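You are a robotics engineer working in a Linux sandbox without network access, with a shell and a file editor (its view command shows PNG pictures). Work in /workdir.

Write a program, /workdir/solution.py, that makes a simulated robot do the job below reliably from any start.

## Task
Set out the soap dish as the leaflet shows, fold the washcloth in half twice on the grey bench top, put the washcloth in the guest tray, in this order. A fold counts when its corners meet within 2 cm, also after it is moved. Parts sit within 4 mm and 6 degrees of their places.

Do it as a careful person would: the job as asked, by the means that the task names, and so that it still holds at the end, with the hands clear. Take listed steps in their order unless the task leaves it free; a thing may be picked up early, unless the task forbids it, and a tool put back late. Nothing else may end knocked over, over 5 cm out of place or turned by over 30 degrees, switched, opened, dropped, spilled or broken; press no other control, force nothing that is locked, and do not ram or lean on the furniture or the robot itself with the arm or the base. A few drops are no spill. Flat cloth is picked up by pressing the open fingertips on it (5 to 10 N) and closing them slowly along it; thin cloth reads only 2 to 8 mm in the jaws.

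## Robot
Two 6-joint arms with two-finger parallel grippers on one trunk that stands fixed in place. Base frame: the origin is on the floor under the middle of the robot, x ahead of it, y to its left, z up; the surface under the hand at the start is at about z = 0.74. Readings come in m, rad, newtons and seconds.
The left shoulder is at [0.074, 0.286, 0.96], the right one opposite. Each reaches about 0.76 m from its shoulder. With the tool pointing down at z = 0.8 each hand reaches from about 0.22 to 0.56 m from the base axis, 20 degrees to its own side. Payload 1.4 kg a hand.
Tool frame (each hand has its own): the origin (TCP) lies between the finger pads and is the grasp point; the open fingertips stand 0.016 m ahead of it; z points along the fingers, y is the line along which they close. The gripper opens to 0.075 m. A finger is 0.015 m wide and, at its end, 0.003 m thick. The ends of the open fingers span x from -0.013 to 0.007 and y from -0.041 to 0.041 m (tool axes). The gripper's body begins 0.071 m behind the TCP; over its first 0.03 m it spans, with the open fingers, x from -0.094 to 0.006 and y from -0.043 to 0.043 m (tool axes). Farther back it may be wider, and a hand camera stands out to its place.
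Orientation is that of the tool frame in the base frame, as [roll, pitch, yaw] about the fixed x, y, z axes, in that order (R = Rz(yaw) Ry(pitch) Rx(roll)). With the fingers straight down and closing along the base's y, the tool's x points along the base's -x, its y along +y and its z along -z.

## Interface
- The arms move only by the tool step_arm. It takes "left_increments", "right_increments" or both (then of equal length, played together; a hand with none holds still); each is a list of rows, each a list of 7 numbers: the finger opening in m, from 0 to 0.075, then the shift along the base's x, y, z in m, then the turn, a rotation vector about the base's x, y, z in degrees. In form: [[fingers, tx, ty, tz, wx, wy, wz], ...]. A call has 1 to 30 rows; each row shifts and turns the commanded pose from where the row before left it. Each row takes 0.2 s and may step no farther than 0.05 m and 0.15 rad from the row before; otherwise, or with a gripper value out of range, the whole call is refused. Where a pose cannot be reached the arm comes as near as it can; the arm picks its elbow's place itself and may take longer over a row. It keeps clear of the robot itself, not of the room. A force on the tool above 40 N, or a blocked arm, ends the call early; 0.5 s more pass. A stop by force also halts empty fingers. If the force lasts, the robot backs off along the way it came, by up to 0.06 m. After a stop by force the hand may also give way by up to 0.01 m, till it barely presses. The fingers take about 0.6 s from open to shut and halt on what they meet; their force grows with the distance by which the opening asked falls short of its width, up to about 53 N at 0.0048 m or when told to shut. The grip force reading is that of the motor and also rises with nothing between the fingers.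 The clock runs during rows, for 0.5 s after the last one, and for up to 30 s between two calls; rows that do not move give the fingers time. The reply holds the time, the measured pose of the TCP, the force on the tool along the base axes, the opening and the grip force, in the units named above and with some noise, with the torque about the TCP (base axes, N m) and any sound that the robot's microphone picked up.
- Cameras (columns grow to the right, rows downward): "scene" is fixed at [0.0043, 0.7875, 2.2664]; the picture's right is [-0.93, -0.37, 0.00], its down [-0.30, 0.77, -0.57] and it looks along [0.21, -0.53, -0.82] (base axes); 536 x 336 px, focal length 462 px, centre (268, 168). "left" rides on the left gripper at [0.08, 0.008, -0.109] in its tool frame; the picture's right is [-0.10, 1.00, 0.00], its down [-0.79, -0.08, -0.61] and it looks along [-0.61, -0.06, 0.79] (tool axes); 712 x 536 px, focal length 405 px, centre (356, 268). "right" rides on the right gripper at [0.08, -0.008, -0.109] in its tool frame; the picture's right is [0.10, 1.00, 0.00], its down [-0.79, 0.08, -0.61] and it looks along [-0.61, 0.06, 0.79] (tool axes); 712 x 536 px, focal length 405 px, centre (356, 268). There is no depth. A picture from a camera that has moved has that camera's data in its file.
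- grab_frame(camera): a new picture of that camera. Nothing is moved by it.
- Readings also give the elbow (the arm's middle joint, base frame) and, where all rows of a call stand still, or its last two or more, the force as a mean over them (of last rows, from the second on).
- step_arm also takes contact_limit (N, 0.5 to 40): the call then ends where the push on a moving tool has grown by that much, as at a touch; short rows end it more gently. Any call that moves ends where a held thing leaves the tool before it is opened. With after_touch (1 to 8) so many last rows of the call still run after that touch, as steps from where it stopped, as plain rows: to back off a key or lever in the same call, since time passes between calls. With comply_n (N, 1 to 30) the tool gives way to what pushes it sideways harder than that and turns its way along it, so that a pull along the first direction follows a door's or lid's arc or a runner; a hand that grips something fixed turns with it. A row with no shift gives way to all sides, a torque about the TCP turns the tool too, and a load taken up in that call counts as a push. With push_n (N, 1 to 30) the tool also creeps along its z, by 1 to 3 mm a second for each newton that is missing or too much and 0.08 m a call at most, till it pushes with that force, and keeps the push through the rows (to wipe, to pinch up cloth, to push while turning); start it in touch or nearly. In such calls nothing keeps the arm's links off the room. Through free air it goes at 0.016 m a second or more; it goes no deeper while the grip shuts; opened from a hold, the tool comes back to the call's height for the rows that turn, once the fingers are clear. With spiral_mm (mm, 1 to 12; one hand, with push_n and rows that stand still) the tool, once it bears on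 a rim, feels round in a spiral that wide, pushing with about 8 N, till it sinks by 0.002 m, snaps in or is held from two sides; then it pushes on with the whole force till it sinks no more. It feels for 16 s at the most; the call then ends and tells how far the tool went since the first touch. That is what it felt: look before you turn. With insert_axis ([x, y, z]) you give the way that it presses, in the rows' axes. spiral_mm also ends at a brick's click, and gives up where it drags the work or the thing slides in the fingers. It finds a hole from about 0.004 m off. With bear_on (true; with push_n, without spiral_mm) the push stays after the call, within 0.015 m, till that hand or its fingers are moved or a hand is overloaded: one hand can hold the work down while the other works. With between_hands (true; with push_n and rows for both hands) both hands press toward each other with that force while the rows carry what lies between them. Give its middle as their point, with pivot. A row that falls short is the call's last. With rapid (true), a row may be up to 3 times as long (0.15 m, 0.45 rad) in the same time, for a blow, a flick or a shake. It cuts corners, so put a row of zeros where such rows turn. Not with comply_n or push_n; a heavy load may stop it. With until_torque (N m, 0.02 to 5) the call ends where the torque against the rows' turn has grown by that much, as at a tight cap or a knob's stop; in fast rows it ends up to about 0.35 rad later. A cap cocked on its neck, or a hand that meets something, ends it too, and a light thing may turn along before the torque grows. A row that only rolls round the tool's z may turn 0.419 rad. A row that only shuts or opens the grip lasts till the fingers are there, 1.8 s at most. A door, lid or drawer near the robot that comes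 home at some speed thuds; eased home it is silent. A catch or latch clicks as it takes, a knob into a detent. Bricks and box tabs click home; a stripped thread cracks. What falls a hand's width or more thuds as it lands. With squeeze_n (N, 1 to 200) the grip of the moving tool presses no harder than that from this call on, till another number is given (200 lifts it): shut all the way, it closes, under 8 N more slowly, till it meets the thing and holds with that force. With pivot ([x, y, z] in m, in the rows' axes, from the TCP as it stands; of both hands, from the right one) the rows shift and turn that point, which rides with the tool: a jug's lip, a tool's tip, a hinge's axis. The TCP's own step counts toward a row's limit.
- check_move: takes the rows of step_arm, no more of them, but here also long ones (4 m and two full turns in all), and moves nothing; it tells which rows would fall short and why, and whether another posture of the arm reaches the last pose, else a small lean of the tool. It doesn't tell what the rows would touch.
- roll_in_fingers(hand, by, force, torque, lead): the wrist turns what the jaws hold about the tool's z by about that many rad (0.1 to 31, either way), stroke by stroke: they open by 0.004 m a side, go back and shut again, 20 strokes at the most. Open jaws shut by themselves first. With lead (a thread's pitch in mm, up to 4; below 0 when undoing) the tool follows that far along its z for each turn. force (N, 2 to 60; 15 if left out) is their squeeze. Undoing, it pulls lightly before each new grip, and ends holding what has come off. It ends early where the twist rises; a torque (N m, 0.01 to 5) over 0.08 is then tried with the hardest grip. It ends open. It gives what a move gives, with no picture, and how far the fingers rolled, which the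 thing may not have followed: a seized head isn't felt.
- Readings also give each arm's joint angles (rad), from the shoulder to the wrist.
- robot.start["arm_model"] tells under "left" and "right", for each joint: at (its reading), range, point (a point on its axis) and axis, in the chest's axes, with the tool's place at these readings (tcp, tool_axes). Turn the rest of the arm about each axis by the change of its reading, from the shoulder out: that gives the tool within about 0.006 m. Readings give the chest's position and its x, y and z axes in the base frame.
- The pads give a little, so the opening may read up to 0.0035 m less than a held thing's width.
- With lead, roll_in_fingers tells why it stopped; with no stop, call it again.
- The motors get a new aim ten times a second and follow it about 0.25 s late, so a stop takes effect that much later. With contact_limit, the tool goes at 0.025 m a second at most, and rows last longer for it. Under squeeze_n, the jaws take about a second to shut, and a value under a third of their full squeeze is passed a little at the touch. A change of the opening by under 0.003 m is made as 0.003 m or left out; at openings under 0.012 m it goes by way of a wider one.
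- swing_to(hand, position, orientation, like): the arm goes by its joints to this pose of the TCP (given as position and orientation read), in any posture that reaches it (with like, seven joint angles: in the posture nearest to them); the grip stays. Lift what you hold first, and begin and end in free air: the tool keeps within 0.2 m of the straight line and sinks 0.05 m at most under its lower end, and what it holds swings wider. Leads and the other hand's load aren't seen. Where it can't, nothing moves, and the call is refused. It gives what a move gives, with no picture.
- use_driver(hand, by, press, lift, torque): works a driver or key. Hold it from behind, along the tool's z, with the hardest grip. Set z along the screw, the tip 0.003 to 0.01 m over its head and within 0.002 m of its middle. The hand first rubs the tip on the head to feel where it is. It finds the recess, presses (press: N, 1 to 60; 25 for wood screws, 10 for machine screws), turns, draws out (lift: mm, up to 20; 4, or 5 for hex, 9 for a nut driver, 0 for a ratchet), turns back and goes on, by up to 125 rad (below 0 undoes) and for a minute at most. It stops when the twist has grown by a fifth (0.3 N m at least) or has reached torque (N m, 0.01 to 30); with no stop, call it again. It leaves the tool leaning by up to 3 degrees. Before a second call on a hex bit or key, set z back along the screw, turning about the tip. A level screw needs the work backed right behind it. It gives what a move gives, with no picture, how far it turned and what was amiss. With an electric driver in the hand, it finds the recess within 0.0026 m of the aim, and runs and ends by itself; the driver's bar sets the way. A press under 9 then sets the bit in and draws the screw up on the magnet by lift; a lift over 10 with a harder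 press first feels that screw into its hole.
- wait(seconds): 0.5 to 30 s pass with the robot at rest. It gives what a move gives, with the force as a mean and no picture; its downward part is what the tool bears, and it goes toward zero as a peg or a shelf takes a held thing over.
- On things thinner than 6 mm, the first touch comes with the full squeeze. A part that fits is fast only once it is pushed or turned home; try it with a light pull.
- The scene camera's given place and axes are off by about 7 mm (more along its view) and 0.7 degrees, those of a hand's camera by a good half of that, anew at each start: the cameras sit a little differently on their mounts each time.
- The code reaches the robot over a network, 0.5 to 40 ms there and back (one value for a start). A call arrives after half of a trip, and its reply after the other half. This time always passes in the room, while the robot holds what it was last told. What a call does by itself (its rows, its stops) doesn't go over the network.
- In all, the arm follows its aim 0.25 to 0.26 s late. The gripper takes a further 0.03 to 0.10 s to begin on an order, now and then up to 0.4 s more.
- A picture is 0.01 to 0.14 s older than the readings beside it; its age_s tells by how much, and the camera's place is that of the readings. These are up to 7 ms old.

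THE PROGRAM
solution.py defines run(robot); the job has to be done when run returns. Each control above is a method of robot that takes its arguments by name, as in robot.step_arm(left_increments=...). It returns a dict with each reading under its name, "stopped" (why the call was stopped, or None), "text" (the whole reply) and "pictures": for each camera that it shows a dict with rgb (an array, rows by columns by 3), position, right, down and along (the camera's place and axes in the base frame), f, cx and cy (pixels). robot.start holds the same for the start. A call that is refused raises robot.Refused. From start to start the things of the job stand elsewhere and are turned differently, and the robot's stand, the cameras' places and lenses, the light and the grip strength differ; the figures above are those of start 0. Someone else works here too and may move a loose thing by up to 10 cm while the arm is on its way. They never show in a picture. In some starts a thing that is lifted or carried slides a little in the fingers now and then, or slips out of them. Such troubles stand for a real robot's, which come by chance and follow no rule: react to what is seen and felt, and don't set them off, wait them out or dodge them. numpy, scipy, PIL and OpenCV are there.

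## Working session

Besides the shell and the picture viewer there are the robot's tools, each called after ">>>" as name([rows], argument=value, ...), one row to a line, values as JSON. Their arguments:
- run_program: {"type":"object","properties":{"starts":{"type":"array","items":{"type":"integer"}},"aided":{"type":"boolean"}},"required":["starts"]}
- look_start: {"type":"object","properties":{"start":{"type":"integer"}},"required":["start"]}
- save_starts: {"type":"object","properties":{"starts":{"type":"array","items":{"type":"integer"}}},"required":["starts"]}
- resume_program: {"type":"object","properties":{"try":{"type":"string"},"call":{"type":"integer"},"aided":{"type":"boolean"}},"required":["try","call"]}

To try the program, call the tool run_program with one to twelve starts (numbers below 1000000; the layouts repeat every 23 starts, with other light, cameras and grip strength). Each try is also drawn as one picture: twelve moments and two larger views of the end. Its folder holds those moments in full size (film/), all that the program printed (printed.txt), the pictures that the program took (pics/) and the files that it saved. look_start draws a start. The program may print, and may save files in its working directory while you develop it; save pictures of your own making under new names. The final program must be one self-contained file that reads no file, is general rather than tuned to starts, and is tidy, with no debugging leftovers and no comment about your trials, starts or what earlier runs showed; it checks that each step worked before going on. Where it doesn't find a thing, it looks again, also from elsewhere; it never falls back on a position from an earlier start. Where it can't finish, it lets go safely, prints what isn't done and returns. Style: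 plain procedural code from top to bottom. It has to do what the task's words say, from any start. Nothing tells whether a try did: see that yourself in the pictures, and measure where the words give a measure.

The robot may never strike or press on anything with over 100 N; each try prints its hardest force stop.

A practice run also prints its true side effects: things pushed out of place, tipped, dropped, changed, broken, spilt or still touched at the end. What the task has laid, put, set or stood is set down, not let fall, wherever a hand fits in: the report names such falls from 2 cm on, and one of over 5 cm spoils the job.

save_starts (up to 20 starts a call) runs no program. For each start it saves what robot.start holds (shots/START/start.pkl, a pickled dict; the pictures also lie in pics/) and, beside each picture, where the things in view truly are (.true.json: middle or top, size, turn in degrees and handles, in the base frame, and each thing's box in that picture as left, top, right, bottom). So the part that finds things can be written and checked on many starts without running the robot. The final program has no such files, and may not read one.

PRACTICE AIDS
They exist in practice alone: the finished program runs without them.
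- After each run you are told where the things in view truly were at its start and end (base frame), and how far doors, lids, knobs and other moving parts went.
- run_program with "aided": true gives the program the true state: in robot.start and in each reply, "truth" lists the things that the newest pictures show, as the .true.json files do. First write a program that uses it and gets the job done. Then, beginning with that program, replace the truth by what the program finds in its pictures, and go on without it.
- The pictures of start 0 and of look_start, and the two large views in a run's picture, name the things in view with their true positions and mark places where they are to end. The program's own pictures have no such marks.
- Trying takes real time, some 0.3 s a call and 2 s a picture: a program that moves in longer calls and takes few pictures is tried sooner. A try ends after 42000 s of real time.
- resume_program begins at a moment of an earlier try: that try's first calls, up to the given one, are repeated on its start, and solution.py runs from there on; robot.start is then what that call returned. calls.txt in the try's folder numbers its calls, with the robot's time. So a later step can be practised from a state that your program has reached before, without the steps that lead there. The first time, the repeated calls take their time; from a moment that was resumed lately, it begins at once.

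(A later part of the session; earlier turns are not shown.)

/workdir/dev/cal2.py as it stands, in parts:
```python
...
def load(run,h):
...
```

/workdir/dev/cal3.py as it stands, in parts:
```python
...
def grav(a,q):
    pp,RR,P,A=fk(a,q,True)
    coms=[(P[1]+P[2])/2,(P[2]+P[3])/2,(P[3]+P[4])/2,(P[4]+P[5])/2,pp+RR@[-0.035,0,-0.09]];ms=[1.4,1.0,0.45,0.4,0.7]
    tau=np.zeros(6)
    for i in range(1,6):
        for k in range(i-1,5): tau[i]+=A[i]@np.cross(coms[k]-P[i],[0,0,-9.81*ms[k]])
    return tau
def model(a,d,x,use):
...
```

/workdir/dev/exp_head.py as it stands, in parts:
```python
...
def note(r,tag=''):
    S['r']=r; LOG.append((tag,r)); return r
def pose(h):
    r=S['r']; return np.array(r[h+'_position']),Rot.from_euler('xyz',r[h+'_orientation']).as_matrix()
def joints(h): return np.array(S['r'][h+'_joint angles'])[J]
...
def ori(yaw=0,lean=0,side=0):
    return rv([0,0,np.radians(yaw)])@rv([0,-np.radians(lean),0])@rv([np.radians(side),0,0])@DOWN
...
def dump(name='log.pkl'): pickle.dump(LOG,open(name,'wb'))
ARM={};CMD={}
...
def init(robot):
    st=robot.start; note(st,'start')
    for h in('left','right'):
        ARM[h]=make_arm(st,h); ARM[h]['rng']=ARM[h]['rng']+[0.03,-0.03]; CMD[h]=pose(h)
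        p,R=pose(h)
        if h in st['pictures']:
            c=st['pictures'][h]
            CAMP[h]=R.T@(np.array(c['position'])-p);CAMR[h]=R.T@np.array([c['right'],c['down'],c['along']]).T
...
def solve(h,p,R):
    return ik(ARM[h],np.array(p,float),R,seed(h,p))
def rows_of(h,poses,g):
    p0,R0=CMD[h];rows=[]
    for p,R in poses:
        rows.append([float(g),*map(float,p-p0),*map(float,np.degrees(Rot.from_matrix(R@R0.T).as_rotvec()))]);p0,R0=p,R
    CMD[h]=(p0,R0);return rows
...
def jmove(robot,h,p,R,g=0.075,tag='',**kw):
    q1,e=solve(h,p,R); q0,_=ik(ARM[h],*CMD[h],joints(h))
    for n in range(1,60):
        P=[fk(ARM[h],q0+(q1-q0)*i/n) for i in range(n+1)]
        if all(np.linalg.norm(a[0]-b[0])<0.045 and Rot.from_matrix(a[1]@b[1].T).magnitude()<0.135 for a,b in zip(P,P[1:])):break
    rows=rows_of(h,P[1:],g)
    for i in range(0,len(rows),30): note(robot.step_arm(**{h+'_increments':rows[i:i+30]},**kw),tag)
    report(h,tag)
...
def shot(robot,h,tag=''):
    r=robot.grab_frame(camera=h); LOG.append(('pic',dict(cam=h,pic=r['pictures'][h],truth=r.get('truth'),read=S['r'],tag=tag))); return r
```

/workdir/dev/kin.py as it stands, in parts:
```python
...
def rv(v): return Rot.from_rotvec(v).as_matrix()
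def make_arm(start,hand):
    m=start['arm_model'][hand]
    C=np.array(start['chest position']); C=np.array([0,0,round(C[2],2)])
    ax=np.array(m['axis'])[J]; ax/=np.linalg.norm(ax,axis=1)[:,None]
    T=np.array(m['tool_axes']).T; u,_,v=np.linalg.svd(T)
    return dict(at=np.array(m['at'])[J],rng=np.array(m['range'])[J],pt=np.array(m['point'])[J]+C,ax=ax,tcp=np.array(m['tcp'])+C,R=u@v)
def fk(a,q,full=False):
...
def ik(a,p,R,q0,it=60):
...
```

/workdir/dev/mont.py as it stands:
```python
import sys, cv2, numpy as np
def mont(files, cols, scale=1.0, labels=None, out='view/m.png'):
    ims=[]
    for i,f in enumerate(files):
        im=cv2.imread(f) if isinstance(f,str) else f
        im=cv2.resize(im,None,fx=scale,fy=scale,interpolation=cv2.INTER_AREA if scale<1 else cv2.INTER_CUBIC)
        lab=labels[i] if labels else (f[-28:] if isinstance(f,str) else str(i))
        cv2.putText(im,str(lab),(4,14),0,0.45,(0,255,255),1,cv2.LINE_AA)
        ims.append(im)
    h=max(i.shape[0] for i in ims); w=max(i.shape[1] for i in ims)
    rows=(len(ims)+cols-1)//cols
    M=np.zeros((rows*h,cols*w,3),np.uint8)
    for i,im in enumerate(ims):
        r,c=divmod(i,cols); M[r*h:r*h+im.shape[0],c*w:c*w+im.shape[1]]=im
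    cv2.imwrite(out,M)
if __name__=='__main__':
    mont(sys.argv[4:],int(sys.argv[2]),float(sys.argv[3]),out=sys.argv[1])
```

```bash
cd /workdir/dev; cat > cal4.py <<'EOF'
from cal3 import *
for run in sys.argv[1:]:
    for h in('right','left'):
        a,D=load(run,h);D=[d for d in D if d['sd'][:3].max()<0.0015]
        for d in D:d['tau']=grav(a,d['q'])
        n=len(D)
        def f(x):
            r=[]
            for i,d in enumerate(D):
                y=x[:42].copy();y[3:6]+=x[42+3*i:45+3*i]
                c,R=model(a,d,y,'Bg');s=max(1,d['sd'][:3].max()/0.0008)
                r+=[(c-d['c'])/0.001/s,Rot.from_matrix(R@d['R'].T).as_rotvec()/0.003/s]
            return np.r_[np.concatenate(r),x[:42]/0.05,x[42:]/0.02]
        o=least_squares(f,np.zeros(42+3*n),loss='soft_l1',max_nfev=25);x=o.x;r=o.fun[:6*n].reshape(-1,6)
        print(run,h,'res',np.round(np.median(abs(r),0)*1.48,1),'off',np.round(np.degrees(x[:6]),1),'cam',np.round(x[12:15]*1000,1),np.round(np.degrees(x[15:18]),1),'base',np.round(x[6:9]*1000),np.round(np.degrees(x[9:12]),1),'g',np.round(np.degrees(x[18:24]*.05),2))
        B=np.degrees(x[42:].reshape(-1,3));T=np.array([d['tau'] for d in D]);Q=np.array([d['dq'] for d in D])
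        for j in range(3):
            i=np.argsort(T[:,3+j]);print('  j',3+j,' '.join(f"{T[k,3+j]:.2f}{'+' if Q[k,3+j]>0 else '-'}:{B[k,j]:.1f}" for k in i))
EOF
python3 cal4.py 005_start5 005_start9
```

```text
005_start5 right res [0.9 1.6 1.1 0.4 0.4 0.1] off [ 0.6  1.4  0.2  3.3  2.2 -1.6] cam [-3.1 -2.6 -2.3] [ 0.1 -0.2 -1.1] base [13.  1. -8.] [-0.1 -1.3  0.5] g [ 0.   -0.01 -0.06  0.    0.    0.  ]
  j 3 0.02+:-0.4 0.08-:0.1 0.19+:-0.1 0.20+:-0.1 0.21+:-0.2 0.26-:0.6 0.28-:0.4 0.29+:-0.2 0.29+:0.4 0.30+:-0.1 0.38+:-0.0 0.42-:0.4 0.45-:-0.2 0.50-:-0.0 0.56-:0.1 0.66+:-0.2 0.71-:-0.0
  j 4 -0.19+:-0.0 -0.17+:-0.4 -0.16+:-0.2 -0.15-:0.3 -0.12-:0.3 -0.09+:-0.2 -0.04+:-0.0 -0.03+:-0.2 -0.01-:0.3 0.01+:-1.0 0.03-:0.2 0.05-:0.3 0.06-:0.4 0.07-:0.1 0.09-:-0.2 0.10-:0.7 0.13-:-0.1
  j 5 -0.01+:-0.4 -0.01+:-0.1 -0.01+:-0.6 -0.01+:-0.5 -0.01-:0.2 -0.01+:-1.0 -0.00-:0.2 -0.00-:0.5 -0.00-:0.8 -0.00-:-0.2 -0.00-:0.4 0.00-:0.1 0.00+:-0.4 0.01-:0.7 0.01-:0.2 0.01+:-0.8 0.01-:0.5
005_start5 left res [2.5 1.5 3.4 0.4 0.3 0.3] off [ 0.3  3.8  1.8 -1.5  2.8  1.5] cam [ 3.9  7.2 -1.7] [ 0.3  0.6 -2.1] base [-2. -4. 14.] [-3.8 -4.  -0.3] g [-0.    0.13  0.01  0.    0.01  0.  ]
  j 3 0.48+:-0.1 0.51+:-0.7 0.51-:-0.6 0.56+:0.2 0.59-:0.3 0.60+:-0.1 0.60-:0.4 0.62-:0.1 0.62+:-0.2 0.63-:-0.3 0.63-:-0.2 0.66-:0.3 0.69-:0.2 0.69-:0.1 0.69+:0.2 0.70-:0.5 0.71+:-0.1 0.71-:-0.3 0.72-:0.4 0.73-:0.2 0.74-:-0.6
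  j 4 -0.16+:0.0 -0.10+:-0.1 -0.06+:0.1 -0.05+:-1.7 -0.04+:-0.3 -0.03+:-0.6 -0.03+:-0.7 -0.02+:-0.8 0.01-:0.4 0.04+:-1.1 0.04-:-0.5 0.04+:-0.2 0.06-:0.4 0.06-:0.7 0.06+:0.2 0.07-:1.0 0.07-:0.5 0.09-:0.3 0.10-:0.6 0.12+:0.8 0.14-:0.6
  j 5 -0.01+:-0.3 -0.01+:-0.7 -0.01+:-0.1 -0.01+:-0.3 -0.01+:-0.0 -0.01-:0.2 -0.01-:0.7 -0.01+:-0.0 -0.01+:-0.5 -0.01-:0.4 -0.01-:-0.6 -0.00+:-0.2 -0.00+:-0.3 -0.00-:0.3 -0.00-:0.8 -0.00-:0.4 0.00+:-0.4 0.01-:0.5 0.01-:0.0 0.01-:0.6 0.01-:-0.0
005_start9 right res [0.8 0.9 0.9 0.3 0.5 0.2] off [-0.1  1.2 -0.8  2.9  2.6  2.2] cam [2.5 2.5 7.3] [-0.   0.2  0.9] base [ 7.  7. -1.] [ 0.6 -1.5 -0.1] g [0.   0.01 0.03 0.   0.01 0.  ]
  j 3 -0.03+:1.9 0.05+:-0.3 0.08-:0.3 0.13+:-0.5 0.19+:-0.1 0.22+:-0.1 0.25-:0.1 0.26-:1.3 0.26+:-0.3 0.28-:-0.1 0.30+:-0.0 0.31+:-0.8 0.38+:-0.3 0.42+:-0.3 0.43-:-0.2 0.50-:0.7 0.50-:0.3 0.54+:-0.4 0.71-:0.4
  j 4 -0.18+:0.1 -0.16+:-0.0 -0.15-:-0.0 -0.15+:-1.9 -0.11-:0.3 -0.09+:-1.2 -0.04+:-0.6 -0.04+:0.2 0.03-:0.0 0.07-:-0.2 0.07+:0.6 0.07-:-0.1 0.09-:-0.3 0.10-:0.6 0.13+:0.4 0.13-:-0.1 0.14-:0.2 0.16-:0.1 0.19+:1.9
  j 5 -0.02+:-0.5 -0.01+:-0.4 -0.01+:-1.0 -0.01+:-0.1 -0.01-:0.7 -0.01+:-0.6 -0.01-:0.4 -0.00-:0.4 -0.00-:0.8 -0.00-:0.4 -0.00-:0.0 -0.00-:0.4 0.00+:-0.1 0.00-:0.5 0.00-:0.3 0.01+:-0.2 0.01-:0.4 0.01+:-1.0 0.01+:-0.3
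005_start9 left res [2.  1.4 0.8 0.3 0.4 0.2] off [-0.  -3.   1.7  1.2 -0.1  2.2] cam [ 1.4 -7.3 -4.4] [-0.  -0.  -2.7] base [  8.  -0. -10.] [ 1.5 -0.5 -0.1] g [ 0.    0.08 -0.03 -0.    0.    0.  ]
  j 3 0.49+:1.0 0.51+:-0.0 0.59-:-0.1 0.59+:-0.3 0.60-:-0.2 0.60-:-0.2 0.61+:0.2 0.61+:-0.6 0.63-:1.4 0.67-:-0.2 0.68-:0.2 0.69+:-0.3 0.69-:0.4 0.69+:-0.3 0.70+:-0.1 0.71-:-0.2 0.71-:1.3 0.71-:0.1 0.73+:-0.3 0.74-:-0.2 0.88+:-0.5
  j 4 -0.08+:0.2 -0.06+:-1.9 -0.04+:-0.3 -0.04+:0.3 -0.03+:0.1 -0.03+:-0.2 -0.02+:-0.2 0.01+:-0.2 0.03-:1.0 0.04+:0.4 0.04+:-0.9 0.04+:0.1 0.06-:0.5 0.06-:0.6 0.07-:-0.1 0.07-:0.1 0.07+:-0.1 0.07-:-0.6 0.09-:0.5 0.09-:0.3 0.11-:-0.3
  j 5 -0.02+:-0.5 -0.01+:-0.5 -0.01+:-0.4 -0.01+:-0.3 -0.01+:-0.2 -0.01-:0.5 -0.01+:-0.9 -0.01+:-0.3 -0.01-:0.1 -0.01+:-0.4 -0.00+:0.2 -0.00+:0.1 -0.00-:0.6 -0.00-:0.5 -0.00-:0.3 -0.00-:0.2 0.00+:-0.0 0.00-:0.1 0.01-:0.5 0.01-:0.2 0.01-:0.3
```

```bash
cd /workdir/dev; python3 - <<'EOF'
import sys,re
from kin import *
np.set_printoptions(precision=3,suppress=True,linewidth=200)
for run in('005_start5','005_start9'):
    L=pickle.load(open(f'/workdir/runs/{run}/log.pkl','rb'))
    lines=[l for l in open(f'/workdir/runs/{run}/printed.txt') if ' err ' in l]
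    st=L[0][1]; R={round(r['time_s'],1):r for t,r in L if t!='pic'}
    X={'left':[],'right':[]}
    for l in lines:
        t=float(l.split()[0]);h=l.split()[1];m=re.findall(r'\[([^\]]*)\]',l)
        r=R[min(R,key=lambda k:abs(k-t))];a=make_arm(st,h)
        ep=np.array(m[0].split(),float)/1000;er=np.radians(np.array(m[1].split(),float))
        p=np.array(r[h+'_position'])-ep;Rm=rv(-er)@Rot.from_euler('xyz',r[h+'_orientation']).as_matrix()
        q=np.array(r[h+'_joint angles'])[J]
        qc,_=ik(a,p,Rm,q);pp,RR,P,A=fk(a,q,True);Jm=np.r_[np.cross(A,pp-P).T,A.T]
        tau=-Jm.T@np.r_[r[h+'_contact_force'],r[h+'_moment']]
        X[h].append((qc-q,tau))
    for h in X:
        d=np.array([x[0] for x in X[h]]);t=np.array([x[1] for x in X[h]])
        k=(d*t).sum(0)/(d*d).sum(0);print(run,h,'k',k,'res rad',(t/k-d).std(0),'|tau|',np.median(abs(t),0),np.std(abs(t),0))
EOF
```

```text
005_start5 left k [  7.732 -22.968  55.683 -18.654   1.925   0.766] res rad [0.031 0.024 0.01  0.053 0.04  0.135] |tau| [0.139 0.733 1.386 1.112 0.06  0.035] [0.18  0.348 0.428 0.449 0.049 0.085]
005_start5 right k [-12.469 -22.145  49.037 -20.73    0.934   0.569] res rad [0.025 0.014 0.008 0.035 0.111 0.231] |tau| [0.235 0.449 1.17  0.817 0.095 0.107] [0.175 0.345 0.404 0.371 0.057 0.083]
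005_start9 left k [ 17.2   -21.751  23.957 -20.298   2.151   1.221] res rad [0.019 0.019 0.041 0.047 0.052 0.085] |tau| [0.231 0.668 1.267 1.163 0.082 0.034] [0.236 0.297 0.425 0.39  0.075 0.087]
005_start9 right k [ -5.456 -22.708  52.712 -20.343  -0.863   0.81 ] res rad [0.057 0.018 0.008 0.032 0.107 0.159] |tau| [0.195 0.424 1.097 0.759 0.069 0.094] [0.202 0.345 0.39  0.324 0.062 0.08 ]
```

```bash
cd /workdir; cat > dev/ctl.py <<'EOF'
exec(open('/workdir/dev/exp_head.py').read())
BAND=np.array([0.005,0.020,0.018,0.015,0.011,0.033])
LEAD={'left':np.zeros(6),'right':np.zeros(6)}; GRIP={'left':0.075,'right':0.075}
OUT=open('dbg.txt','w')
def P(*a): print(*a,file=OUT,flush=True)
def qnow(h):
    return ik(ARM[h]|{'rng':ARM[h]['rng']+[-.1,.1]},*pose(h),joints(h))[0]
def plan_rows(h,Q,grips=None):
    q=qnow(h);lead=LEAD[h].copy();p0,R0=fk(ARM[h],q+lead);rows=[];at=q.copy()
    for k,qd in enumerate(Q):
        d=qd-at;mv=abs(d)>0.0012
        lead=np.where(mv,np.sign(d)*BAND,lead-d);at=np.where(mv,qd,at);lead=np.clip(lead,-BAND,BAND)
        p,R=fk(ARM[h],qd+lead)
        rows.append([float(GRIP[h] if grips is None else grips[k]),*map(float,p-p0),*map(float,np.degrees(Rot.from_matrix(R@R0.T).as_rotvec()))]);p0,R0=p,R
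    return rows,qd+lead
def split(rows):
    n=len(next(iter(rows.values())));out={h:[] for h in rows}
    for k in range(n):
        m=int(max(max(np.linalg.norm(r[k][1:4])/0.049,np.linalg.norm(r[k][4:])/8.4) for r in rows.values()))+1
        for h,r in rows.items(): out[h]+=[[r[k][0]]+[v/m for v in r[k][1:]]]*m
    return out
def play(robot,paths,hold=1,tag='',free=True,**kw):
    rows={};qc={};q0={h:qnow(h) for h in paths}
    for h,Q in paths.items(): rows[h],qc[h]=plan_rows(h,Q)
    rows=split(rows)
    for h in rows: rows[h]+=[[float(GRIP[h]),0,0,0,0,0,0]]*hold
    n=len(next(iter(rows.values())))
    for i in range(0,n,30):
        r=note(robot.step_arm(**{h+'_increments':v[i:i+30] for h,v in rows.items()},**kw),tag)
        if r['stopped']:break
    for h in paths:
        q=qnow(h);raw=qc[h]-q
        LEAD[h]=np.clip(raw,-BAND,BAND) if free else raw
        moved=(abs(q-q0[h])>0.002)&(abs(raw)>0.4*BAND)
        if free: LEAD[h]=np.where(moved,np.sign(raw)*BAND,LEAD[h])
        pd,Rd=fk(ARM[h],paths[h][-1]);pp,RR=pose(h)
        ls=[l for l in r['text'].split('\n') if not any(l.startswith(k) for k in ('left_','right_','chest','time_s','left joints','right joints'))]
        P(f"{r['time_s']:.1f} {h[0]} {tag} p",pp,'e',np.round((pp-pd)*1000,1),np.round(np.degrees(Rot.from_matrix(RR@Rd.T).as_rotvec()),1),'eq',np.round((q-paths[h][-1])*1000).astype(int),'F',r[h+'_contact_force'],'w',r[h+'_grip_width'],r['stopped'] or '',ls or '')
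    return r
def line(h,p,R,n,frm=None):
    q=qnow(h);p0,R0=frm or pose(h);w=Rot.from_matrix(R@R0.T).as_rotvec();Q=[]
    for i in range(1,n+1):
        s=i/n;q,e=ik(ARM[h],p0+(np.array(p)-p0)*s,rv(w*s)@R0,q);Q.append(q)
    if e>0.002:P('  unreachable',h,p,e)
    return Q
def go(robot,T,step=0.03,fix=0,**kw):
    n=max(int(max(np.linalg.norm(np.array(p)-pose(h)[0])/step,Rot.from_matrix(R@pose(h)[1].T).magnitude()/0.1))+1 for h,(p,R) in T.items())
    r=play(robot,{h:line(h,p,R,n) for h,(p,R) in T.items()},**kw)
    for _ in range(fix): r=play(robot,{h:line(h,p,R,1) for h,(p,R) in T.items()},**kw)
    return r
EOF
cat > solution.py <<'EOF'
exec(open('/workdir/dev/ctl.py').read())
def run(robot):
    init(robot);rng=np.random.default_rng(0);h='right'
    go(robot,{'left':([0.25,0.45,0.98],ori())})
    for i in range(6):
        while True:
            p=np.array([rng.uniform(0.3,0.55),rng.uniform(-0.35,0.0),rng.uniform(0.83,0.9)]);R=ori(rng.uniform(-60,60),rng.uniform(-5,25))
            if solve(h,p,R)[1]<1e-4:break
        go(robot,{h:(p,R)},fix=2,tag='big')
        for s in(0.002,0.004,0.01):
            d=rng.normal(size=3);p=p+d/np.linalg.norm(d)*s
            go(robot,{h:(p,R)},fix=1,tag=f'small{s}')
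        go(robot,{h:(p-[0,0,0.02],R)},step=0.005,tag='down')
    dump()
EOF
```

```text
(no output)
```

>>> run_program(starts=[5])

```text
start 5: the program ran to its end; ended at 78 s after 61 calls; force stops 0; side effects: none; picture: runs/006_start5/film.png
truly, at the start (base frame, m): guest tray middle [0.485, -0.169, 0.753], turned 78.0 degrees; soap dish middle [0.313, 0.321, 0.749], turned 120.0 degrees; slatted soap rest middle [0.621, 0.17, 0.751], turned -43.0 degrees; soap bar middle [0.466, 0.338, 0.753], turned -29.0 degrees; washcloth middle [0.409, 0.11, 0.758], its own corners [[0.441, 0.112, 0.743], [0.488, 0.013, 0.743], [0.267, 0.105, 0.746], [0.412, 0.254, 0.744]], 43% lying open; grey bench top top [0.585, -0.35, 0.74], turned -90.0 degrees; guest tray top [0.523, -0.177, 0.745], turned 78.0 degrees
truly, at the end (base frame, m): guest tray middle [0.485, -0.169, 0.753], turned 78.0 degrees; soap dish middle [0.313, 0.321, 0.749], turned 120.0 degrees; slatted soap rest middle [0.621, 0.17, 0.751], turned -43.0 degrees; soap bar middle [0.466, 0.338, 0.753], turned -29.0 degrees; washcloth middle [0.409, 0.11, 0.758], its own corners [[0.441, 0.112, 0.743], [0.488, 0.013, 0.743], [0.267, 0.105, 0.746], [0.412, 0.254, 0.744]], 43% lying open; grey bench top top [0.585, -0.35, 0.74], turned -90.0 degrees; guest tray top [0.523, -0.177, 0.745], turned 78.0 degrees; guest tray leaflet middle [0.793, -0.044, 0.873], turned -90.0 degrees; long peg middle [0.505, -0.417, 0.783], turned -90.0 degrees; long peg middle [0.505, -0.465, 0.783], turned -90.0 degrees; long peg block middle [0.535, -0.465, 0.75], turned -90.0 degrees
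```

```bash
cd /workdir; cat $(ls -d runs/*/ | tail -1)dbg.txt | sed 's/ p \[[^]]*\]//; s/ F .*//' 
```

```text
2.4 l  e [-0.9  2.  -3.4] [ 0.   0.9 -0.9] eq [  0  12   4  -3   9 -16]
5.3 r big e [ 1.6  0.5 -1.3] [ 0.5 -0.6 -1.1] eq [ -2   1   5 -11  -4  19]
6.2 r big e [-0.7  0.8  0.8] [-0.4  0.8  2.2] eq [  4   4 -10   9   0 -37]
7.2 r big e [ 0.4 -0.4 -2. ] [ 0.1 -0.3 -0.3] eq [ -1   0   8 -13   0   4]
8.1 r small0.002 e [3.5 1.  2.4] [-0.  -0.8 -0.2] eq [ 2 -2 -6 -4  3  6]
9.0 r small0.002 e [-5.3 -2.4 -3.4] [-0.5  1.5  2.6] eq [ -2   3  10  -2  -1 -50]
9.9 r small0.004 e [1.5 1.2 0.8] [-0.1 -0.3  1.4] eq [  3  -2   0 -10  -1 -22]
10.9 r small0.004 e [-2.2 -0.2 -0.8] [-0.1  0.5  0.1] eq [ 0  1  2  6  0 -2]
11.8 r small0.01 e [ 2.4 -0.9  0.7] [-0.3 -0.2  1.9] eq [ -1   1  -3 -11   1 -36]
12.7 r small0.01 e [ 0.7 -0.2  0.4] [-0.  -0.1 -0.1] eq [-1  0 -2  0  1  1]
14.4 r down e [3.7 0.6 1.8] [ 0.  -1.1 -0.1] eq [  1  -5   2 -15   2   3]
17.8 r big e [ 3.3 -0.8  1.9] [ 0.7 -0.1  2. ] eq [ -4  12 -28  14 -14 -38]
18.9 r big e [ 3.6  2.6 -1.2] [ 0.8 -0.4 -0.2] eq [  0   9 -11  -5 -13   5]
19.9 r big e [-2.  -1.5 -0.3] [-0.1  0.9  2.7] eq [  1   8 -11  18  -1 -47]
20.8 r small0.002 e [ 0.2 -3.   0.3] [-0.2  0.1  1.1] eq [ -4   2  -4   4   2 -24]
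21.7 r small0.002 e [0.6 0.3 2. ] [ 0.2 -0.3 -0.1] eq [-1 -4 -2  0 -4  0]
22.6 r small0.004 e [-5.6 -0.6 -2. ] [-0.1  1.2 -0.3] eq [-1 -2 13  9  2  4]
23.6 r small0.004 e [-0.8 -2.3 -1. ] [-0.1  0.1  2.8] eq [ -1  -2   8  -4  -2 -50]
24.5 r small0.01 e [-0.5 -1.4  3. ] [-0.1 -0.   1.3] eq [ -1  -4  -4   8   0 -24]
25.6 r small0.01 e [ 0.8  0.  -1. ] [ 0.1 -0.  -0.2] eq [-1  4 -3 -1 -1  2]
27.1 r down e [-1.3 -2.7 -0.9] [-0.3  0.1  2.5] eq [ -1  -4  12  -6   3 -44]
29.1 r big e [-4.4  2.2  0.8] [0.6 0.5 0.7] eq [  4 -12  21  -4 -13  -9]
30.0 r big e [-2.9  1.3  0.1] [ 0.2  0.5 -0.5] eq [ 2 -5 11  1 -7 10]
31.0 r big e [ 1.2 -1.6  0.5] [-0.  -0.   2.4] eq [  0  11 -23  12   1 -41]
32.0 r small0.002 e [2.7 0.3 4.1] [ 0.5 -0.6 -0. ] eq [ -3   0 -17   5  -5  -3]
32.9 r small0.002 e [4.7 2.6 1.9] [ 0.2 -1.1 -0.3] eq [  2   3 -17  -7   3   7]
33.8 r small0.004 e [-4.6 -5.2 -3.8] [-0.3  1.3  2.7] eq [ -3   3  14   7  -1 -50]
34.7 r small0.004 e [ 1.6  0.4 -2. ] [ 0.2 -0.5  1.2] eq [  1  -1   8 -16   0 -20]
35.7 r small0.01 e [3.7 0.5 5. ] [ 0.5 -1.4 -0.1] eq [ -2 -15   4 -15   0  -1]
36.6 r small0.01 e [-1.2  1.1  1.2] [-0.1  0.2  0.1] eq [ 3  1 -6  8  0  1]
38.3 r down e [-1.2 -0.8 -8.6] [-0.3  1.  -0.2] eq [-1 19  1 -3 -1  1]
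41.5 r big e [ 1.  -0.7  2.1] [0.5 0.3 2.3] eq [ -3   1 -11  14 -12 -43]
42.4 r big e [-0.5  1.1 -0.3] [ 0.6 -0.1  0.4] eq [ 0 -5  8 -7 -9 -6]
43.3 r big e [-1.1  0.3  2. ] [-0.   0.2 -0.3] eq [ 1 -3 -4  9  0  7]
44.2 r small0.002 e [ 4.9 -1.3  2.5] [-0.  -0.6  2.6] eq [ -1   2 -14   4   1 -46]
45.2 r small0.002 e [ 1.3 -1.1  0.1] [-0.  -0.1  1.4] eq [ -1   0  -1  -1   0 -25]
46.1 r small0.004 e [-4.2 -1.  -0.9] [-0.2  0.8 -0.1] eq [ 0 -1  8  8  1  2]
47.0 r small0.004 e [8.5 0.1 4.1] [ 0.2 -1.4  2.4] eq [ -1   0 -20  -4   0 -43]
47.9 r small0.01 e [ 3.4 -0.1  5.3] [ 0.  -0.5 -0.1] eq [ -1  -1 -21  13   2   0]
48.9 r small0.01 e [2.6 0.7 1.5] [ 0.2 -0.6 -0.3] eq [ 0 -2 -4 -6 -1  6]
50.6 r down e [ 2.7 -1.6  2.2] [-0.  -0.4  2.9] eq [ -1  -5  -2   1   0 -51]
55.1 r big e [-2.7 -3.6 -4.8] [-0.4  1.3  1.7] eq [ -6  14  -2   7  -6 -36]
56.1 r big e [ 2.7  1.2 -0. ] [ 0.1 -0.6 -0.7] eq [ 1  0 -1 -9  4 13]
57.2 r big e [-3.9 -1.8 -0.3] [-0.2  0.7  2.7] eq [  0  -2   5   3  -4 -48]
58.1 r small0.002 e [4.2 2.  2.8] [ 0.3 -0.9  1. ] eq [  0   0 -12  -6   2 -17]
59.1 r small0.002 e [-0.7 -0.3  1.3] [-0.2  0.3  0.2] eq [ 0  1 -7 11  0 -4]
60.0 r small0.004 e [ 0.2 -1.3  1.4] [-0.2  0.3 -0.3] eq [-3  1 -8 13  0  2]
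60.9 r small0.004 e [-5.5 -2.3 -3.4] [-0.4  0.8  2.7] eq [  2  -1  16  -5  -1 -46]
61.8 r small0.01 e [-0.3 -1.1  1. ] [-0.  -0.1  0. ] eq [-1 -6  6 -2  1 -2]
62.8 r small0.01 e [-2.8  0.1  1.6] [-0.3  0.7  0.1] eq [ 3  1 -8 20 -1  2]
64.5 r down e [-5.5 -3.6 -1.8] [-0.7  1.1  2.5] eq [  0   1   6  10   0 -44]
69.3 r big e [ 0.2 -0.8  2.5] [-0.2 -0.4  2.5] eq [  2  -9   6   1   0 -42]
70.2 r big e [-1.6 -2.2  0.7] [-0.1  0.3 -0.1] eq [-2 -6  9  4 -2  0]
71.1 r big e [ 2.3  2.9 -0.9] [ 0.4 -0.7 -0.1] eq [  2   2   1 -16   2   4]
72.0 r small0.002 e [3.9 1.1 0.4] [ 0.3 -1.   2.7] eq [  0  -3   4 -16  -3 -47]
73.0 r small0.002 e [ 0.2 -1.4  0.3] [-0.3 -0.1  1.4] eq [  0  -1   0   4   0 -26]
74.1 r small0.004 e [ 2.1  1.3 -0.2] [ 0.2 -0.3 -0.4] eq [ -1   7 -12  -1   1   6]
75.0 r small0.004 e [ 1.7 -0.9 -5.2] [-0.4 -0.2  2.5] eq [  0   8   6 -10   0 -44]
76.0 r small0.01 e [2.  4.1 9. ] [ 0.9 -1.2  0.5] eq [  4 -16  -6  -4  -1  -3]
76.9 r small0.01 e [-4.4 -4.3 -6.4] [-0.8  1.5 -0.1] eq [-3  8 11 10 -3  0]
78.2 r down e [1.8 1.4 0.3] [-0.  -0.4 -0.3] eq [  1   6 -13   1   5   6]
```

```bash
cd /workdir; cat > solution.py <<'EOF'
exec(open('/workdir/dev/ctl.py').read())
def run(robot):
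    init(robot);h='right'
    jmove(robot,h,[0.45,-0.25,0.86],ori(10,10))
    q0,_=ik(ARM[h],*CMD[h],joints(h))
    sc=np.array([0.3,1,-1,1,0.7,2])
    seq=list(range(0,41,5))+list(range(35,-41,-5))+[0,40,0,-40,40,-10,-20,20,30,-10,30,-10,35,-15,-15,-15]
    for s in seq:
        qc=q0+sc*s/1000
        note(robot.step_arm(right_increments=rows_of(h,[fk(ARM[h],qc)]*2,0.075)))
        P(s,np.round((qnow(h)-q0)/sc*1000).astype(int),S['r']['right_contact_force'],S['r']['right_moment'])
    for i in range(3):
        note(robot.wait(seconds=3));P('wait',np.round((qnow(h)-q0)/sc*1000).astype(int))
EOF
```

```text
(no output)
```

>>> run_program(starts=[5])

```text
start 5: the program crashed; ended at 29 s after 31 calls; force stops 0; side effects: none; picture: runs/007_start5/film.png
truly, at the start (base frame, m): guest tray middle [0.485, -0.169, 0.753], turned 78.0 degrees; soap dish middle [0.313, 0.321, 0.749], turned 120.0 degrees; slatted soap rest middle [0.621, 0.17, 0.751], turned -43.0 degrees; soap bar middle [0.466, 0.338, 0.753], turned -29.0 degrees; washcloth middle [0.409, 0.11, 0.758], its own corners [[0.441, 0.112, 0.743], [0.488, 0.013, 0.743], [0.267, 0.105, 0.746], [0.412, 0.254, 0.744]], 43% lying open; grey bench top top [0.585, -0.35, 0.74], turned -90.0 degrees; guest tray top [0.523, -0.177, 0.745], turned 78.0 degrees
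truly, at the end (base frame, m): guest tray middle [0.485, -0.169, 0.753], turned 78.0 degrees; soap dish middle [0.313, 0.321, 0.749], turned 120.0 degrees; slatted soap rest middle [0.621, 0.17, 0.751], turned -43.0 degrees; soap bar middle [0.466, 0.338, 0.753], turned -29.0 degrees; washcloth middle [0.409, 0.11, 0.758], its own corners [[0.441, 0.112, 0.743], [0.488, 0.013, 0.743], [0.267, 0.105, 0.746], [0.412, 0.254, 0.744]], 43% lying open; grey bench top top [0.585, -0.35, 0.74], turned -90.0 degrees; guest tray top [0.523, -0.177, 0.745], turned 78.0 degrees; long peg middle [0.505, -0.417, 0.783], turned -90.0 degrees; long peg middle [0.565, -0.441, 0.783], turned -90.0 degrees; long peg block middle [0.535, -0.465, 0.75], turned -90.0 degrees; peg deck middle [0.35, -0.545, 0.762], turned -90.0 degrees; guest tray leaflet middle [0.793, -0.044, 0.873], turned -90.0 degrees
2.0 right  err [-3.1 -0.2  6.2] [-0.49  0.36 -2.19] F [-0.3, 0.0, 1.2] w 0.0751 None []
Traceback (most recent call last):
  File "solution.py", line 10, in run
    note(robot.step_arm(right_increments=rows_of(h,[fk(ARM[h],qc)]*2,0.075)))
         ~~~~~~~~~~~~~~^^^^^^^^^^^^^^^^^^^^^^^^^^^^^^^^^^^^^^^^^^^^^^^^^^^^^
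Refused: row 1 steps farther than a row can; nothing moved
```

```bash
cd /workdir; cat $(ls -d runs/*/ | tail -1)dbg.txt
```

```text
0 [ -7 -13   6   4  13   3] [0.3, 0.1, 1.4] [0.0, 0.01, -0.02]
5 [ -5 -13   4   2  13   4] [-1.3, -0.5, 1.0] [-0.03, -0.01, 0.04]
10 [-6 -7  8  6 13  5] [-2.6, 0.4, 0.7] [-0.03, -0.03, 0.02]
15 [-1 -8  6  4 16  9] [-2.6, -0.1, 0.2] [-0.04, -0.02, 0.02]
20 [ 0  1  6  7 16 15] [-2.9, -0.6, 0.3] [0.02, -0.01, -0.01]
25 [ 3 11 10 21 18 20] [-4.1, -1.3, 0.1] [0.01, -0.02, 0.01]
30 [ 1 11 11 22 16 22] [-4.6, -1.0, -0.1] [0.01, -0.02, 0.04]
35 [ 6 14 14 26 17 31] [-4.2, 0.0, -0.1] [0.0, -0.01, 0.04]
40 [21 21 21 30 25 36] [-5.0, -2.3, -0.4] [0.05, -0.04, 0.05]
35 [22 21 22 31 24 35] [-3.9, -0.3, -1.0] [0.06, 0.01, -0.02]
30 [20 22 24 32 23 32] [-1.2, -0.4, -0.5] [0.03, 0.04, -0.01]
25 [16 21 23 31 22 28] [-2.1, 0.1, -0.4] [-0.01, 0.06, -0.05]
20 [10 21 22 29 21 23] [-0.1, -0.3, 0.3] [-0.01, 0.01, -0.02]
15 [10 21 23 29 19 19] [0.3, 0.5, 1.4] [-0.04, 0.01, -0.01]
10 [ 9 21 25 23 20 15] [4.0, 1.1, -0.2] [-0.06, 0.02, -0.01]
5 [ 8 21 14 10 18 11] [3.9, 0.4, -1.1] [-0.02, 0.01, -0.03]
0 [ 5 21 14 11 19  6] [2.2, 0.4, 0.8] [-0.03, 0.03, -0.03]
-5 [-1 19 11  5  6  0] [3.0, 0.4, 0.3] [-0.04, 0.03, -0.04]
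-10 [ 0 19  7  1  4 -5] [4.0, 1.4, -0.9] [-0.03, 0.05, -0.03]
-15 [  0  18   5   0   1 -11] [4.4, 0.7, 0.8] [-0.02, 0.06, -0.04]
-20 [ -2   8  -5  -9  -6 -18] [3.5, 0.5, 0.4] [-0.06, 0.01, -0.02]
-25 [ -5   9  -4  -9 -10 -20] [4.6, 1.0, -0.1] [-0.03, 0.04, -0.01]
-30 [-12   0 -12 -18 -17 -26] [4.2, 1.6, 0.0] [-0.03, 0.03, -0.05]
-35 [-16  -4 -12 -18 -22 -30] [5.0, 1.5, 0.7] [-0.05, 0.02, -0.03]
-40 [-26 -15 -29 -32 -30 -37] [4.2, 0.8, 0.2] [-0.04, 0.06, -0.07]
0 [ -9 -12 -18 -14 -19  -7] [-2.3, 0.0, -1.1] [0.04, -0.06, 0.0]
40 [25 21 19 25 21 34] [-5.5, -1.3, -0.6] [0.05, -0.03, 0.03]
0 [ 7 19 13  9 16  6] [3.2, 0.5, 0.4] [-0.03, 0.04, -0.04]
-40 [-26 -18 -27 -30 -26 -35] [3.5, 1.0, -0.2] [-0.03, 0.07, -0.05]
```

```bash
cd /workdir
python3 - <<'EOF'
s=open('/workdir/dev/ctl.py').read()
a=s.index('def plan_rows');b=s.index('def split');c=s.index('def play');d=s.index('def line')
s=s[:a]+'''def plan_rows(h,Q):
    q=qnow(h);lead=LEAD[h].copy();p0,R0=fk(ARM[h],q+lead);rows=[];at=q.copy();way=np.zeros(6)
    for k,qd in enumerate(Q):
        d=qd-at;mv=abs(d)>0.0015
        keep=(np.sign(d)*lead>0.7*BAND)&(len(Q)==1)
        lead=np.where(mv&~keep,np.sign(d)*BAND*(0.85 if len(Q)==1 else 1),lead);at=np.where(mv,qd,at);way=np.where(mv,np.sign(d),way)
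        p,R=fk(ARM[h],at+lead)
        rows.append([float(GRIP[h]),*map(float,p-p0),*map(float,np.degrees(Rot.from_matrix(R@R0.T).as_rotvec()))]);p0,R0=p,R
    return rows,(at+lead,way)
SYNC={'left':np.ones(6),'right':np.ones(6)}
'''+s[b:c]+'''def play(robot,paths,hold=1,tag='',free=True,**kw):
    rows={};qc={};q0={h:qnow(h) for h in paths}
    for h,Q in paths.items(): rows[h],qc[h]=plan_rows(h,Q)
    rows=split(rows)
    for h in rows: rows[h]+=[[float(GRIP[h]),0,0,0,0,0,0]]*hold
    n=len(next(iter(rows.values())))
    for i in range(0,n,30):
        r=note(robot.step_arm(**{h+'_increments':v[i:i+30] for h,v in rows.items()},**kw),tag)
        if r['stopped']:break
    for h in paths:
        q=qnow(h);c,way=qc[h];LEAD[h]=c-q
        if r['stopped']: unsync(h)
        elif free:
            mv=(way!=0)&(abs(q-q0[h])>0.004)
            LEAD[h]+=mv*np.maximum(SYNC[h],0.2)*(way*BAND-LEAD[h]);SYNC[h]=np.where(mv,0,SYNC[h])
        pd,Rd=fk(ARM[h],paths[h][-1]);pp,RR=pose(h)
        P(f"{r['time_s']:.1f} {h[0]} {tag} p",pp,'e',np.round((pp-pd)*1000,1),np.round(np.degrees(Rot.from_matrix(RR@Rd.T).as_rotvec()),1),'F',r[h+'_contact_force'],'w',r[h+'_grip_width'],r['stopped'] or '',extra(r))
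    return r
def extra(r): return [l for l in r['text'].split('\\n') if not any(l.startswith(k) for k in ('left_','right_','chest','time_s','left joints','right joints'))] or ''
def unsync(h): LEAD[h]=np.zeros(6);SYNC[h]=np.ones(6)
def raw(robot,tag,rows,**kw):
    r=note(robot.step_arm(**{h+'_increments':[[float(v) for v in x] for x in rw] for h,rw in rows.items()},**kw),tag)
    for h in rows:
        GRIP[h]=rows[h][-1][0]
        if kw: unsync(h)
        P(f"{r['time_s']:.1f} {h[0]} {tag} p",pose(h)[0],'F',r[h+'_contact_force'],'w',r[h+'_grip_width'],r[h+'_gripper_force'],r['stopped'] or '',extra(r))
    return r
def cloth(r): return [t for t in r['truth'] if t['name']=='washcloth'][0]
def see(robot,cam='scene',tag=''):
    r=shot(robot,cam,tag)
    try:
        t=cloth(r);P('  CLOTH',tag,t['own_corners'],t['lies_open'],t['top_z']);return np.array(t['own_corners'])
    except Exception: pass
'''+s[d:]
s=s.replace('[0.005,0.020,0.018,0.015,0.011,0.033]','[0.0055,0.021,0.016,0.010,0.009,0.010]').replace('s=i/n;q,e','s=i/n;s=s*(1.5-0.5*s*s) if n>2 else s;q,e')
open('/workdir/dev/ctl.py','w').write(s)
EOF
cat > solution.py <<'EOF'
exec(open('/workdir/dev/ctl.py').read())
def pinch(robot,h,xy,R,w=0.04):
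    GRIP[h]=w
    go(robot,{h:([*xy,0.80],R)},fix=1,tag='over')
    go(robot,{h:([*xy,0.772],R)},step=0.01,fix=1,tag='low');see(robot,h,'low')
    raw(robot,'press',{h:[[w,0,0,0,0,0,0]]*8},push_n=7);see(robot,h,'pressed')
    raw(robot,'shut',{h:[[x,0,0,0,0,0,0] for x in np.r_[np.linspace(w,0,10),0,0]]},push_n=7);see(robot,h,'shut')
    p,_=pose(h)
    go(robot,{h:(p+[0,0,0.03],R)},step=0.01,tag='lift');see(robot,h,'lift')
def run(robot):
    init(robot);C=np.array(cloth(robot.start)['own_corners'])
    pinch(robot,'left',C[3,:2]+[0.0,-0.03],ori(-45,5))
    pinch(robot,'right',C[2,:2]+[0.028,-0.006],ori(45,5))
    see(robot)
    go(robot,{'left':([0.38,0.17,0.90],ori(-10,10)),'right':([0.34,-0.05,0.90],ori(30,10))});see(robot)
    go(robot,{'left':([0.36,0.17,1.05],ori(0,25)),'right':([0.36,-0.08,1.05],ori(20,25))});see(robot);see(robot,'left');see(robot,'right')
    dump()
EOF
```

```text
(no output)
```

>>> run_program(starts=[10], aided=true)

```text
start 10: the program ran to its end; ended at 32 s after 29 calls; force stops 0; side effects: washcloth is still touched; picture: runs/008_start10/film.png
truly, at the start (base frame, m): guest tray middle [0.515, -0.319, 0.753], turned 75.0 degrees; soap dish middle [0.392, 0.22, 0.749], turned -128.0 degrees; slatted soap rest middle [0.602, 0.118, 0.751], turned 139.0 degrees; soap bar middle [0.613, -0.028, 0.753], turned 33.0 degrees; washcloth middle [0.459, 0.01, 0.758], its own corners [[0.491, 0.012, 0.743], [0.538, -0.087, 0.743], [0.317, 0.005, 0.746], [0.462, 0.153, 0.744]], 43% lying open; grey bench top top [0.635, -0.45, 0.74], turned -90.0 degrees; guest tray top [0.553, -0.329, 0.745], turned 75.0 degrees
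truly, at the end (base frame, m): guest tray middle [0.515, -0.319, 0.753], turned 75.0 degrees; soap dish middle [0.392, 0.22, 0.749], turned -128.0 degrees; slatted soap rest middle [0.602, 0.118, 0.751], turned 139.0 degrees; soap bar middle [0.613, -0.028, 0.753], turned 33.0 degrees; washcloth middle [0.385, 0.163, 0.884], its own corners [[0.328, 0.182, 0.852], [0.473, 0.1, 0.743], [0.295, 0.145, 0.808], [0.357, 0.171, 1.026]], 18% lying open; grey bench top top [0.635, -0.45, 0.74], turned -90.0 degrees; guest tray top [0.553, -0.329, 0.745], turned 75.0 degrees
```

```bash
cd /workdir; d=$(ls -d runs/*/ | tail -1); cat ${d}dbg.txt; python3 dev/mont.py view/m.png 4 0.6 $(ls ${d}pics/*.png | tail -n +4)
```

```text
3.6 l over p [0.4622 0.1243 0.8   ] e [0.2 1.3 0. ] [0.1 0.1 0.2] F [-4.8, 2.2, 0.8] w 0.0399  
4.5 l over p [0.4621 0.1231 0.8003] e [0.1 0.1 0.3] [ 0.1 -0.1 -0.2] F [4.0, -1.3, 0.9] w 0.0399  
5.8 l low p [0.4605 0.1233 0.7711] e [-1.5  0.3 -0.9] [ 0.2 -0.1 -0.1] F [1.1, 0.6, 1.4] w 0.0399  
6.7 l low p [0.4606 0.1242 0.7706] e [-1.4  1.2 -1.4] [0.1 0.1 0.1] F [-5.1, 2.6, 0.9] w 0.0399  
  CLOTH low [[0.491, 0.012, 0.743], [0.538, -0.087, 0.743], [0.317, 0.005, 0.746], [0.462, 0.153, 0.744]] 0.43 0.794
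8.8 l press p [0.459  0.125  0.7588] F [-5.5, 2.8, 5.9] w 0.0399 0.1  
  CLOTH pressed [[0.491, 0.012, 0.743], [0.538, -0.087, 0.743], [0.317, 0.005, 0.746], [0.464, 0.152, 0.741]] 0.43 0.794
13.1 l shut p [0.4626 0.1231 0.7581] F [-3.4, 1.5, 9.3] w 0.0042 58.0  
  CLOTH shut [[0.491, 0.012, 0.743], [0.538, -0.087, 0.743], [0.317, 0.005, 0.746], [0.458, 0.138, 0.741]] 0.43 0.794
14.7 l lift p [0.4623 0.1223 0.763 ] e [ -0.3  -0.8 -25.1] [-0.1  0.7  0.3] F [1.0, 0.1, -1.0] w 0.0042  
  CLOTH lift [[0.491, 0.012, 0.743], [0.538, -0.087, 0.743], [0.317, 0.005, 0.746], [0.458, 0.137, 0.742]] 0.43 0.794
16.8 r over p [ 0.3412 -0.0095  0.8066] e [-3.8 -8.5  6.6] [-0.3  0.7 -2.2] F [-2.9, -3.4, 0.5] w 0.0399  ['right hand out of reach, approached as far as the arm can: row 8 (row 8: the arm would meet the other arm; short by 0.007 m and 0.017 rad)']
17.5 r over p [ 0.3426 -0.0083  0.8068] e [-2.4 -7.3  6.8] [ 0.   0.4 -1.9] F [-2.6, -3.8, 1.0] w 0.0399  ['right hand out of reach, approached as far as the arm can: row 1 (row 1: the arm would meet the other arm; short by 0.011 m and 0.035 rad)']
19.0 r low p [ 0.3403 -0.0099  0.7788] e [-4.7 -8.9  6.8] [-0.3  0.6 -1.7] F [0.0, -1.2, 1.1] w 0.0399  
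19.9 r low p [ 0.3376 -0.0094  0.7656] e [-7.4 -8.4 -6.4] [-1.3  1.2  0.1] F [-3.4, -2.8, 1.7] w 0.0399  
  CLOTH low [[0.491, 0.012, 0.743], [0.538, -0.087, 0.743], [0.317, 0.005, 0.743], [0.458, 0.137, 0.742]] 0.43 0.794
22.1 r press p [ 0.3386 -0.0081  0.7609] F [-3.4, -4.9, 7.1] w 0.0399 0.1  
  CLOTH pressed [[0.491, 0.012, 0.743], [0.538, -0.087, 0.743], [0.318, 0.004, 0.742], [0.458, 0.137, 0.742]] 0.43 0.794
25.8 r shut p [ 0.339  -0.0038  0.7604] F [-2.9, -3.2, 8.6] w 0.0 45.2  
  CLOTH shut [[0.491, 0.012, 0.743], [0.538, -0.087, 0.743], [0.33, -0.005, 0.743], [0.458, 0.137, 0.742]] 0.42 0.794
27.3 r lift p [ 0.3394 -0.0078  0.7664] e [  0.4  -4.  -24. ] [-1.3 -0.1  0.2] F [3.2, 2.7, -0.9] w 0.0  
  CLOTH lift [[0.491, 0.012, 0.743], [0.538, -0.087, 0.743], [0.324, -0.006, 0.745], [0.459, 0.137, 0.742]] 0.43 0.794
  CLOTH  [[0.491, 0.012, 0.743], [0.538, -0.087, 0.743], [0.324, -0.006, 0.745], [0.459, 0.137, 0.742]] 0.43 0.794
29.6 l  p [0.3756 0.169  0.8979] e [-4.4 -1.  -2.1] [-0.8  0.3 -1.1] F [4.1, -1.1, 0.0] w 0.0039  
29.6 r  p [ 0.3501 -0.0366  0.8976] e [10.1 13.4 -2.4] [ 1.9 -3.3  0.1] F [-0.6, -0.1, -2.4] w 0.0  
  CLOTH  [[0.476, 0.078, 0.743], [0.537, 0.028, 0.776], [0.296, 0.021, 0.748], [0.366, 0.172, 0.872]] 0.38 0.896
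31.8 l  p [0.3615 0.1679 1.0523] e [ 1.5 -2.1  2.3] [-0.4 -1.   0.1] F [-0.2, -0.4, -2.6] w 0.0039  
31.8 r  p [ 0.3622 -0.0817  1.05  ] e [ 2.2 -1.7  0. ] [-0.3 -0.2 -0.8] F [0.0, 0.2, -2.3] w 0.0  
  CLOTH  [[0.33, 0.183, 0.852], [0.473, 0.1, 0.743], [0.294, 0.146, 0.808], [0.357, 0.171, 1.026]] 0.18 1.06
  CLOTH  [[0.33, 0.182, 0.852], [0.473, 0.1, 0.743], [0.294, 0.146, 0.808], [0.357, 0.171, 1.026]] 0.18 1.06
  CLOTH  [[0.329, 0.182, 0.852], [0.473, 0.1, 0.743], [0.294, 0.146, 0.808], [0.357, 0.171, 1.026]] 0.18 1.06
```

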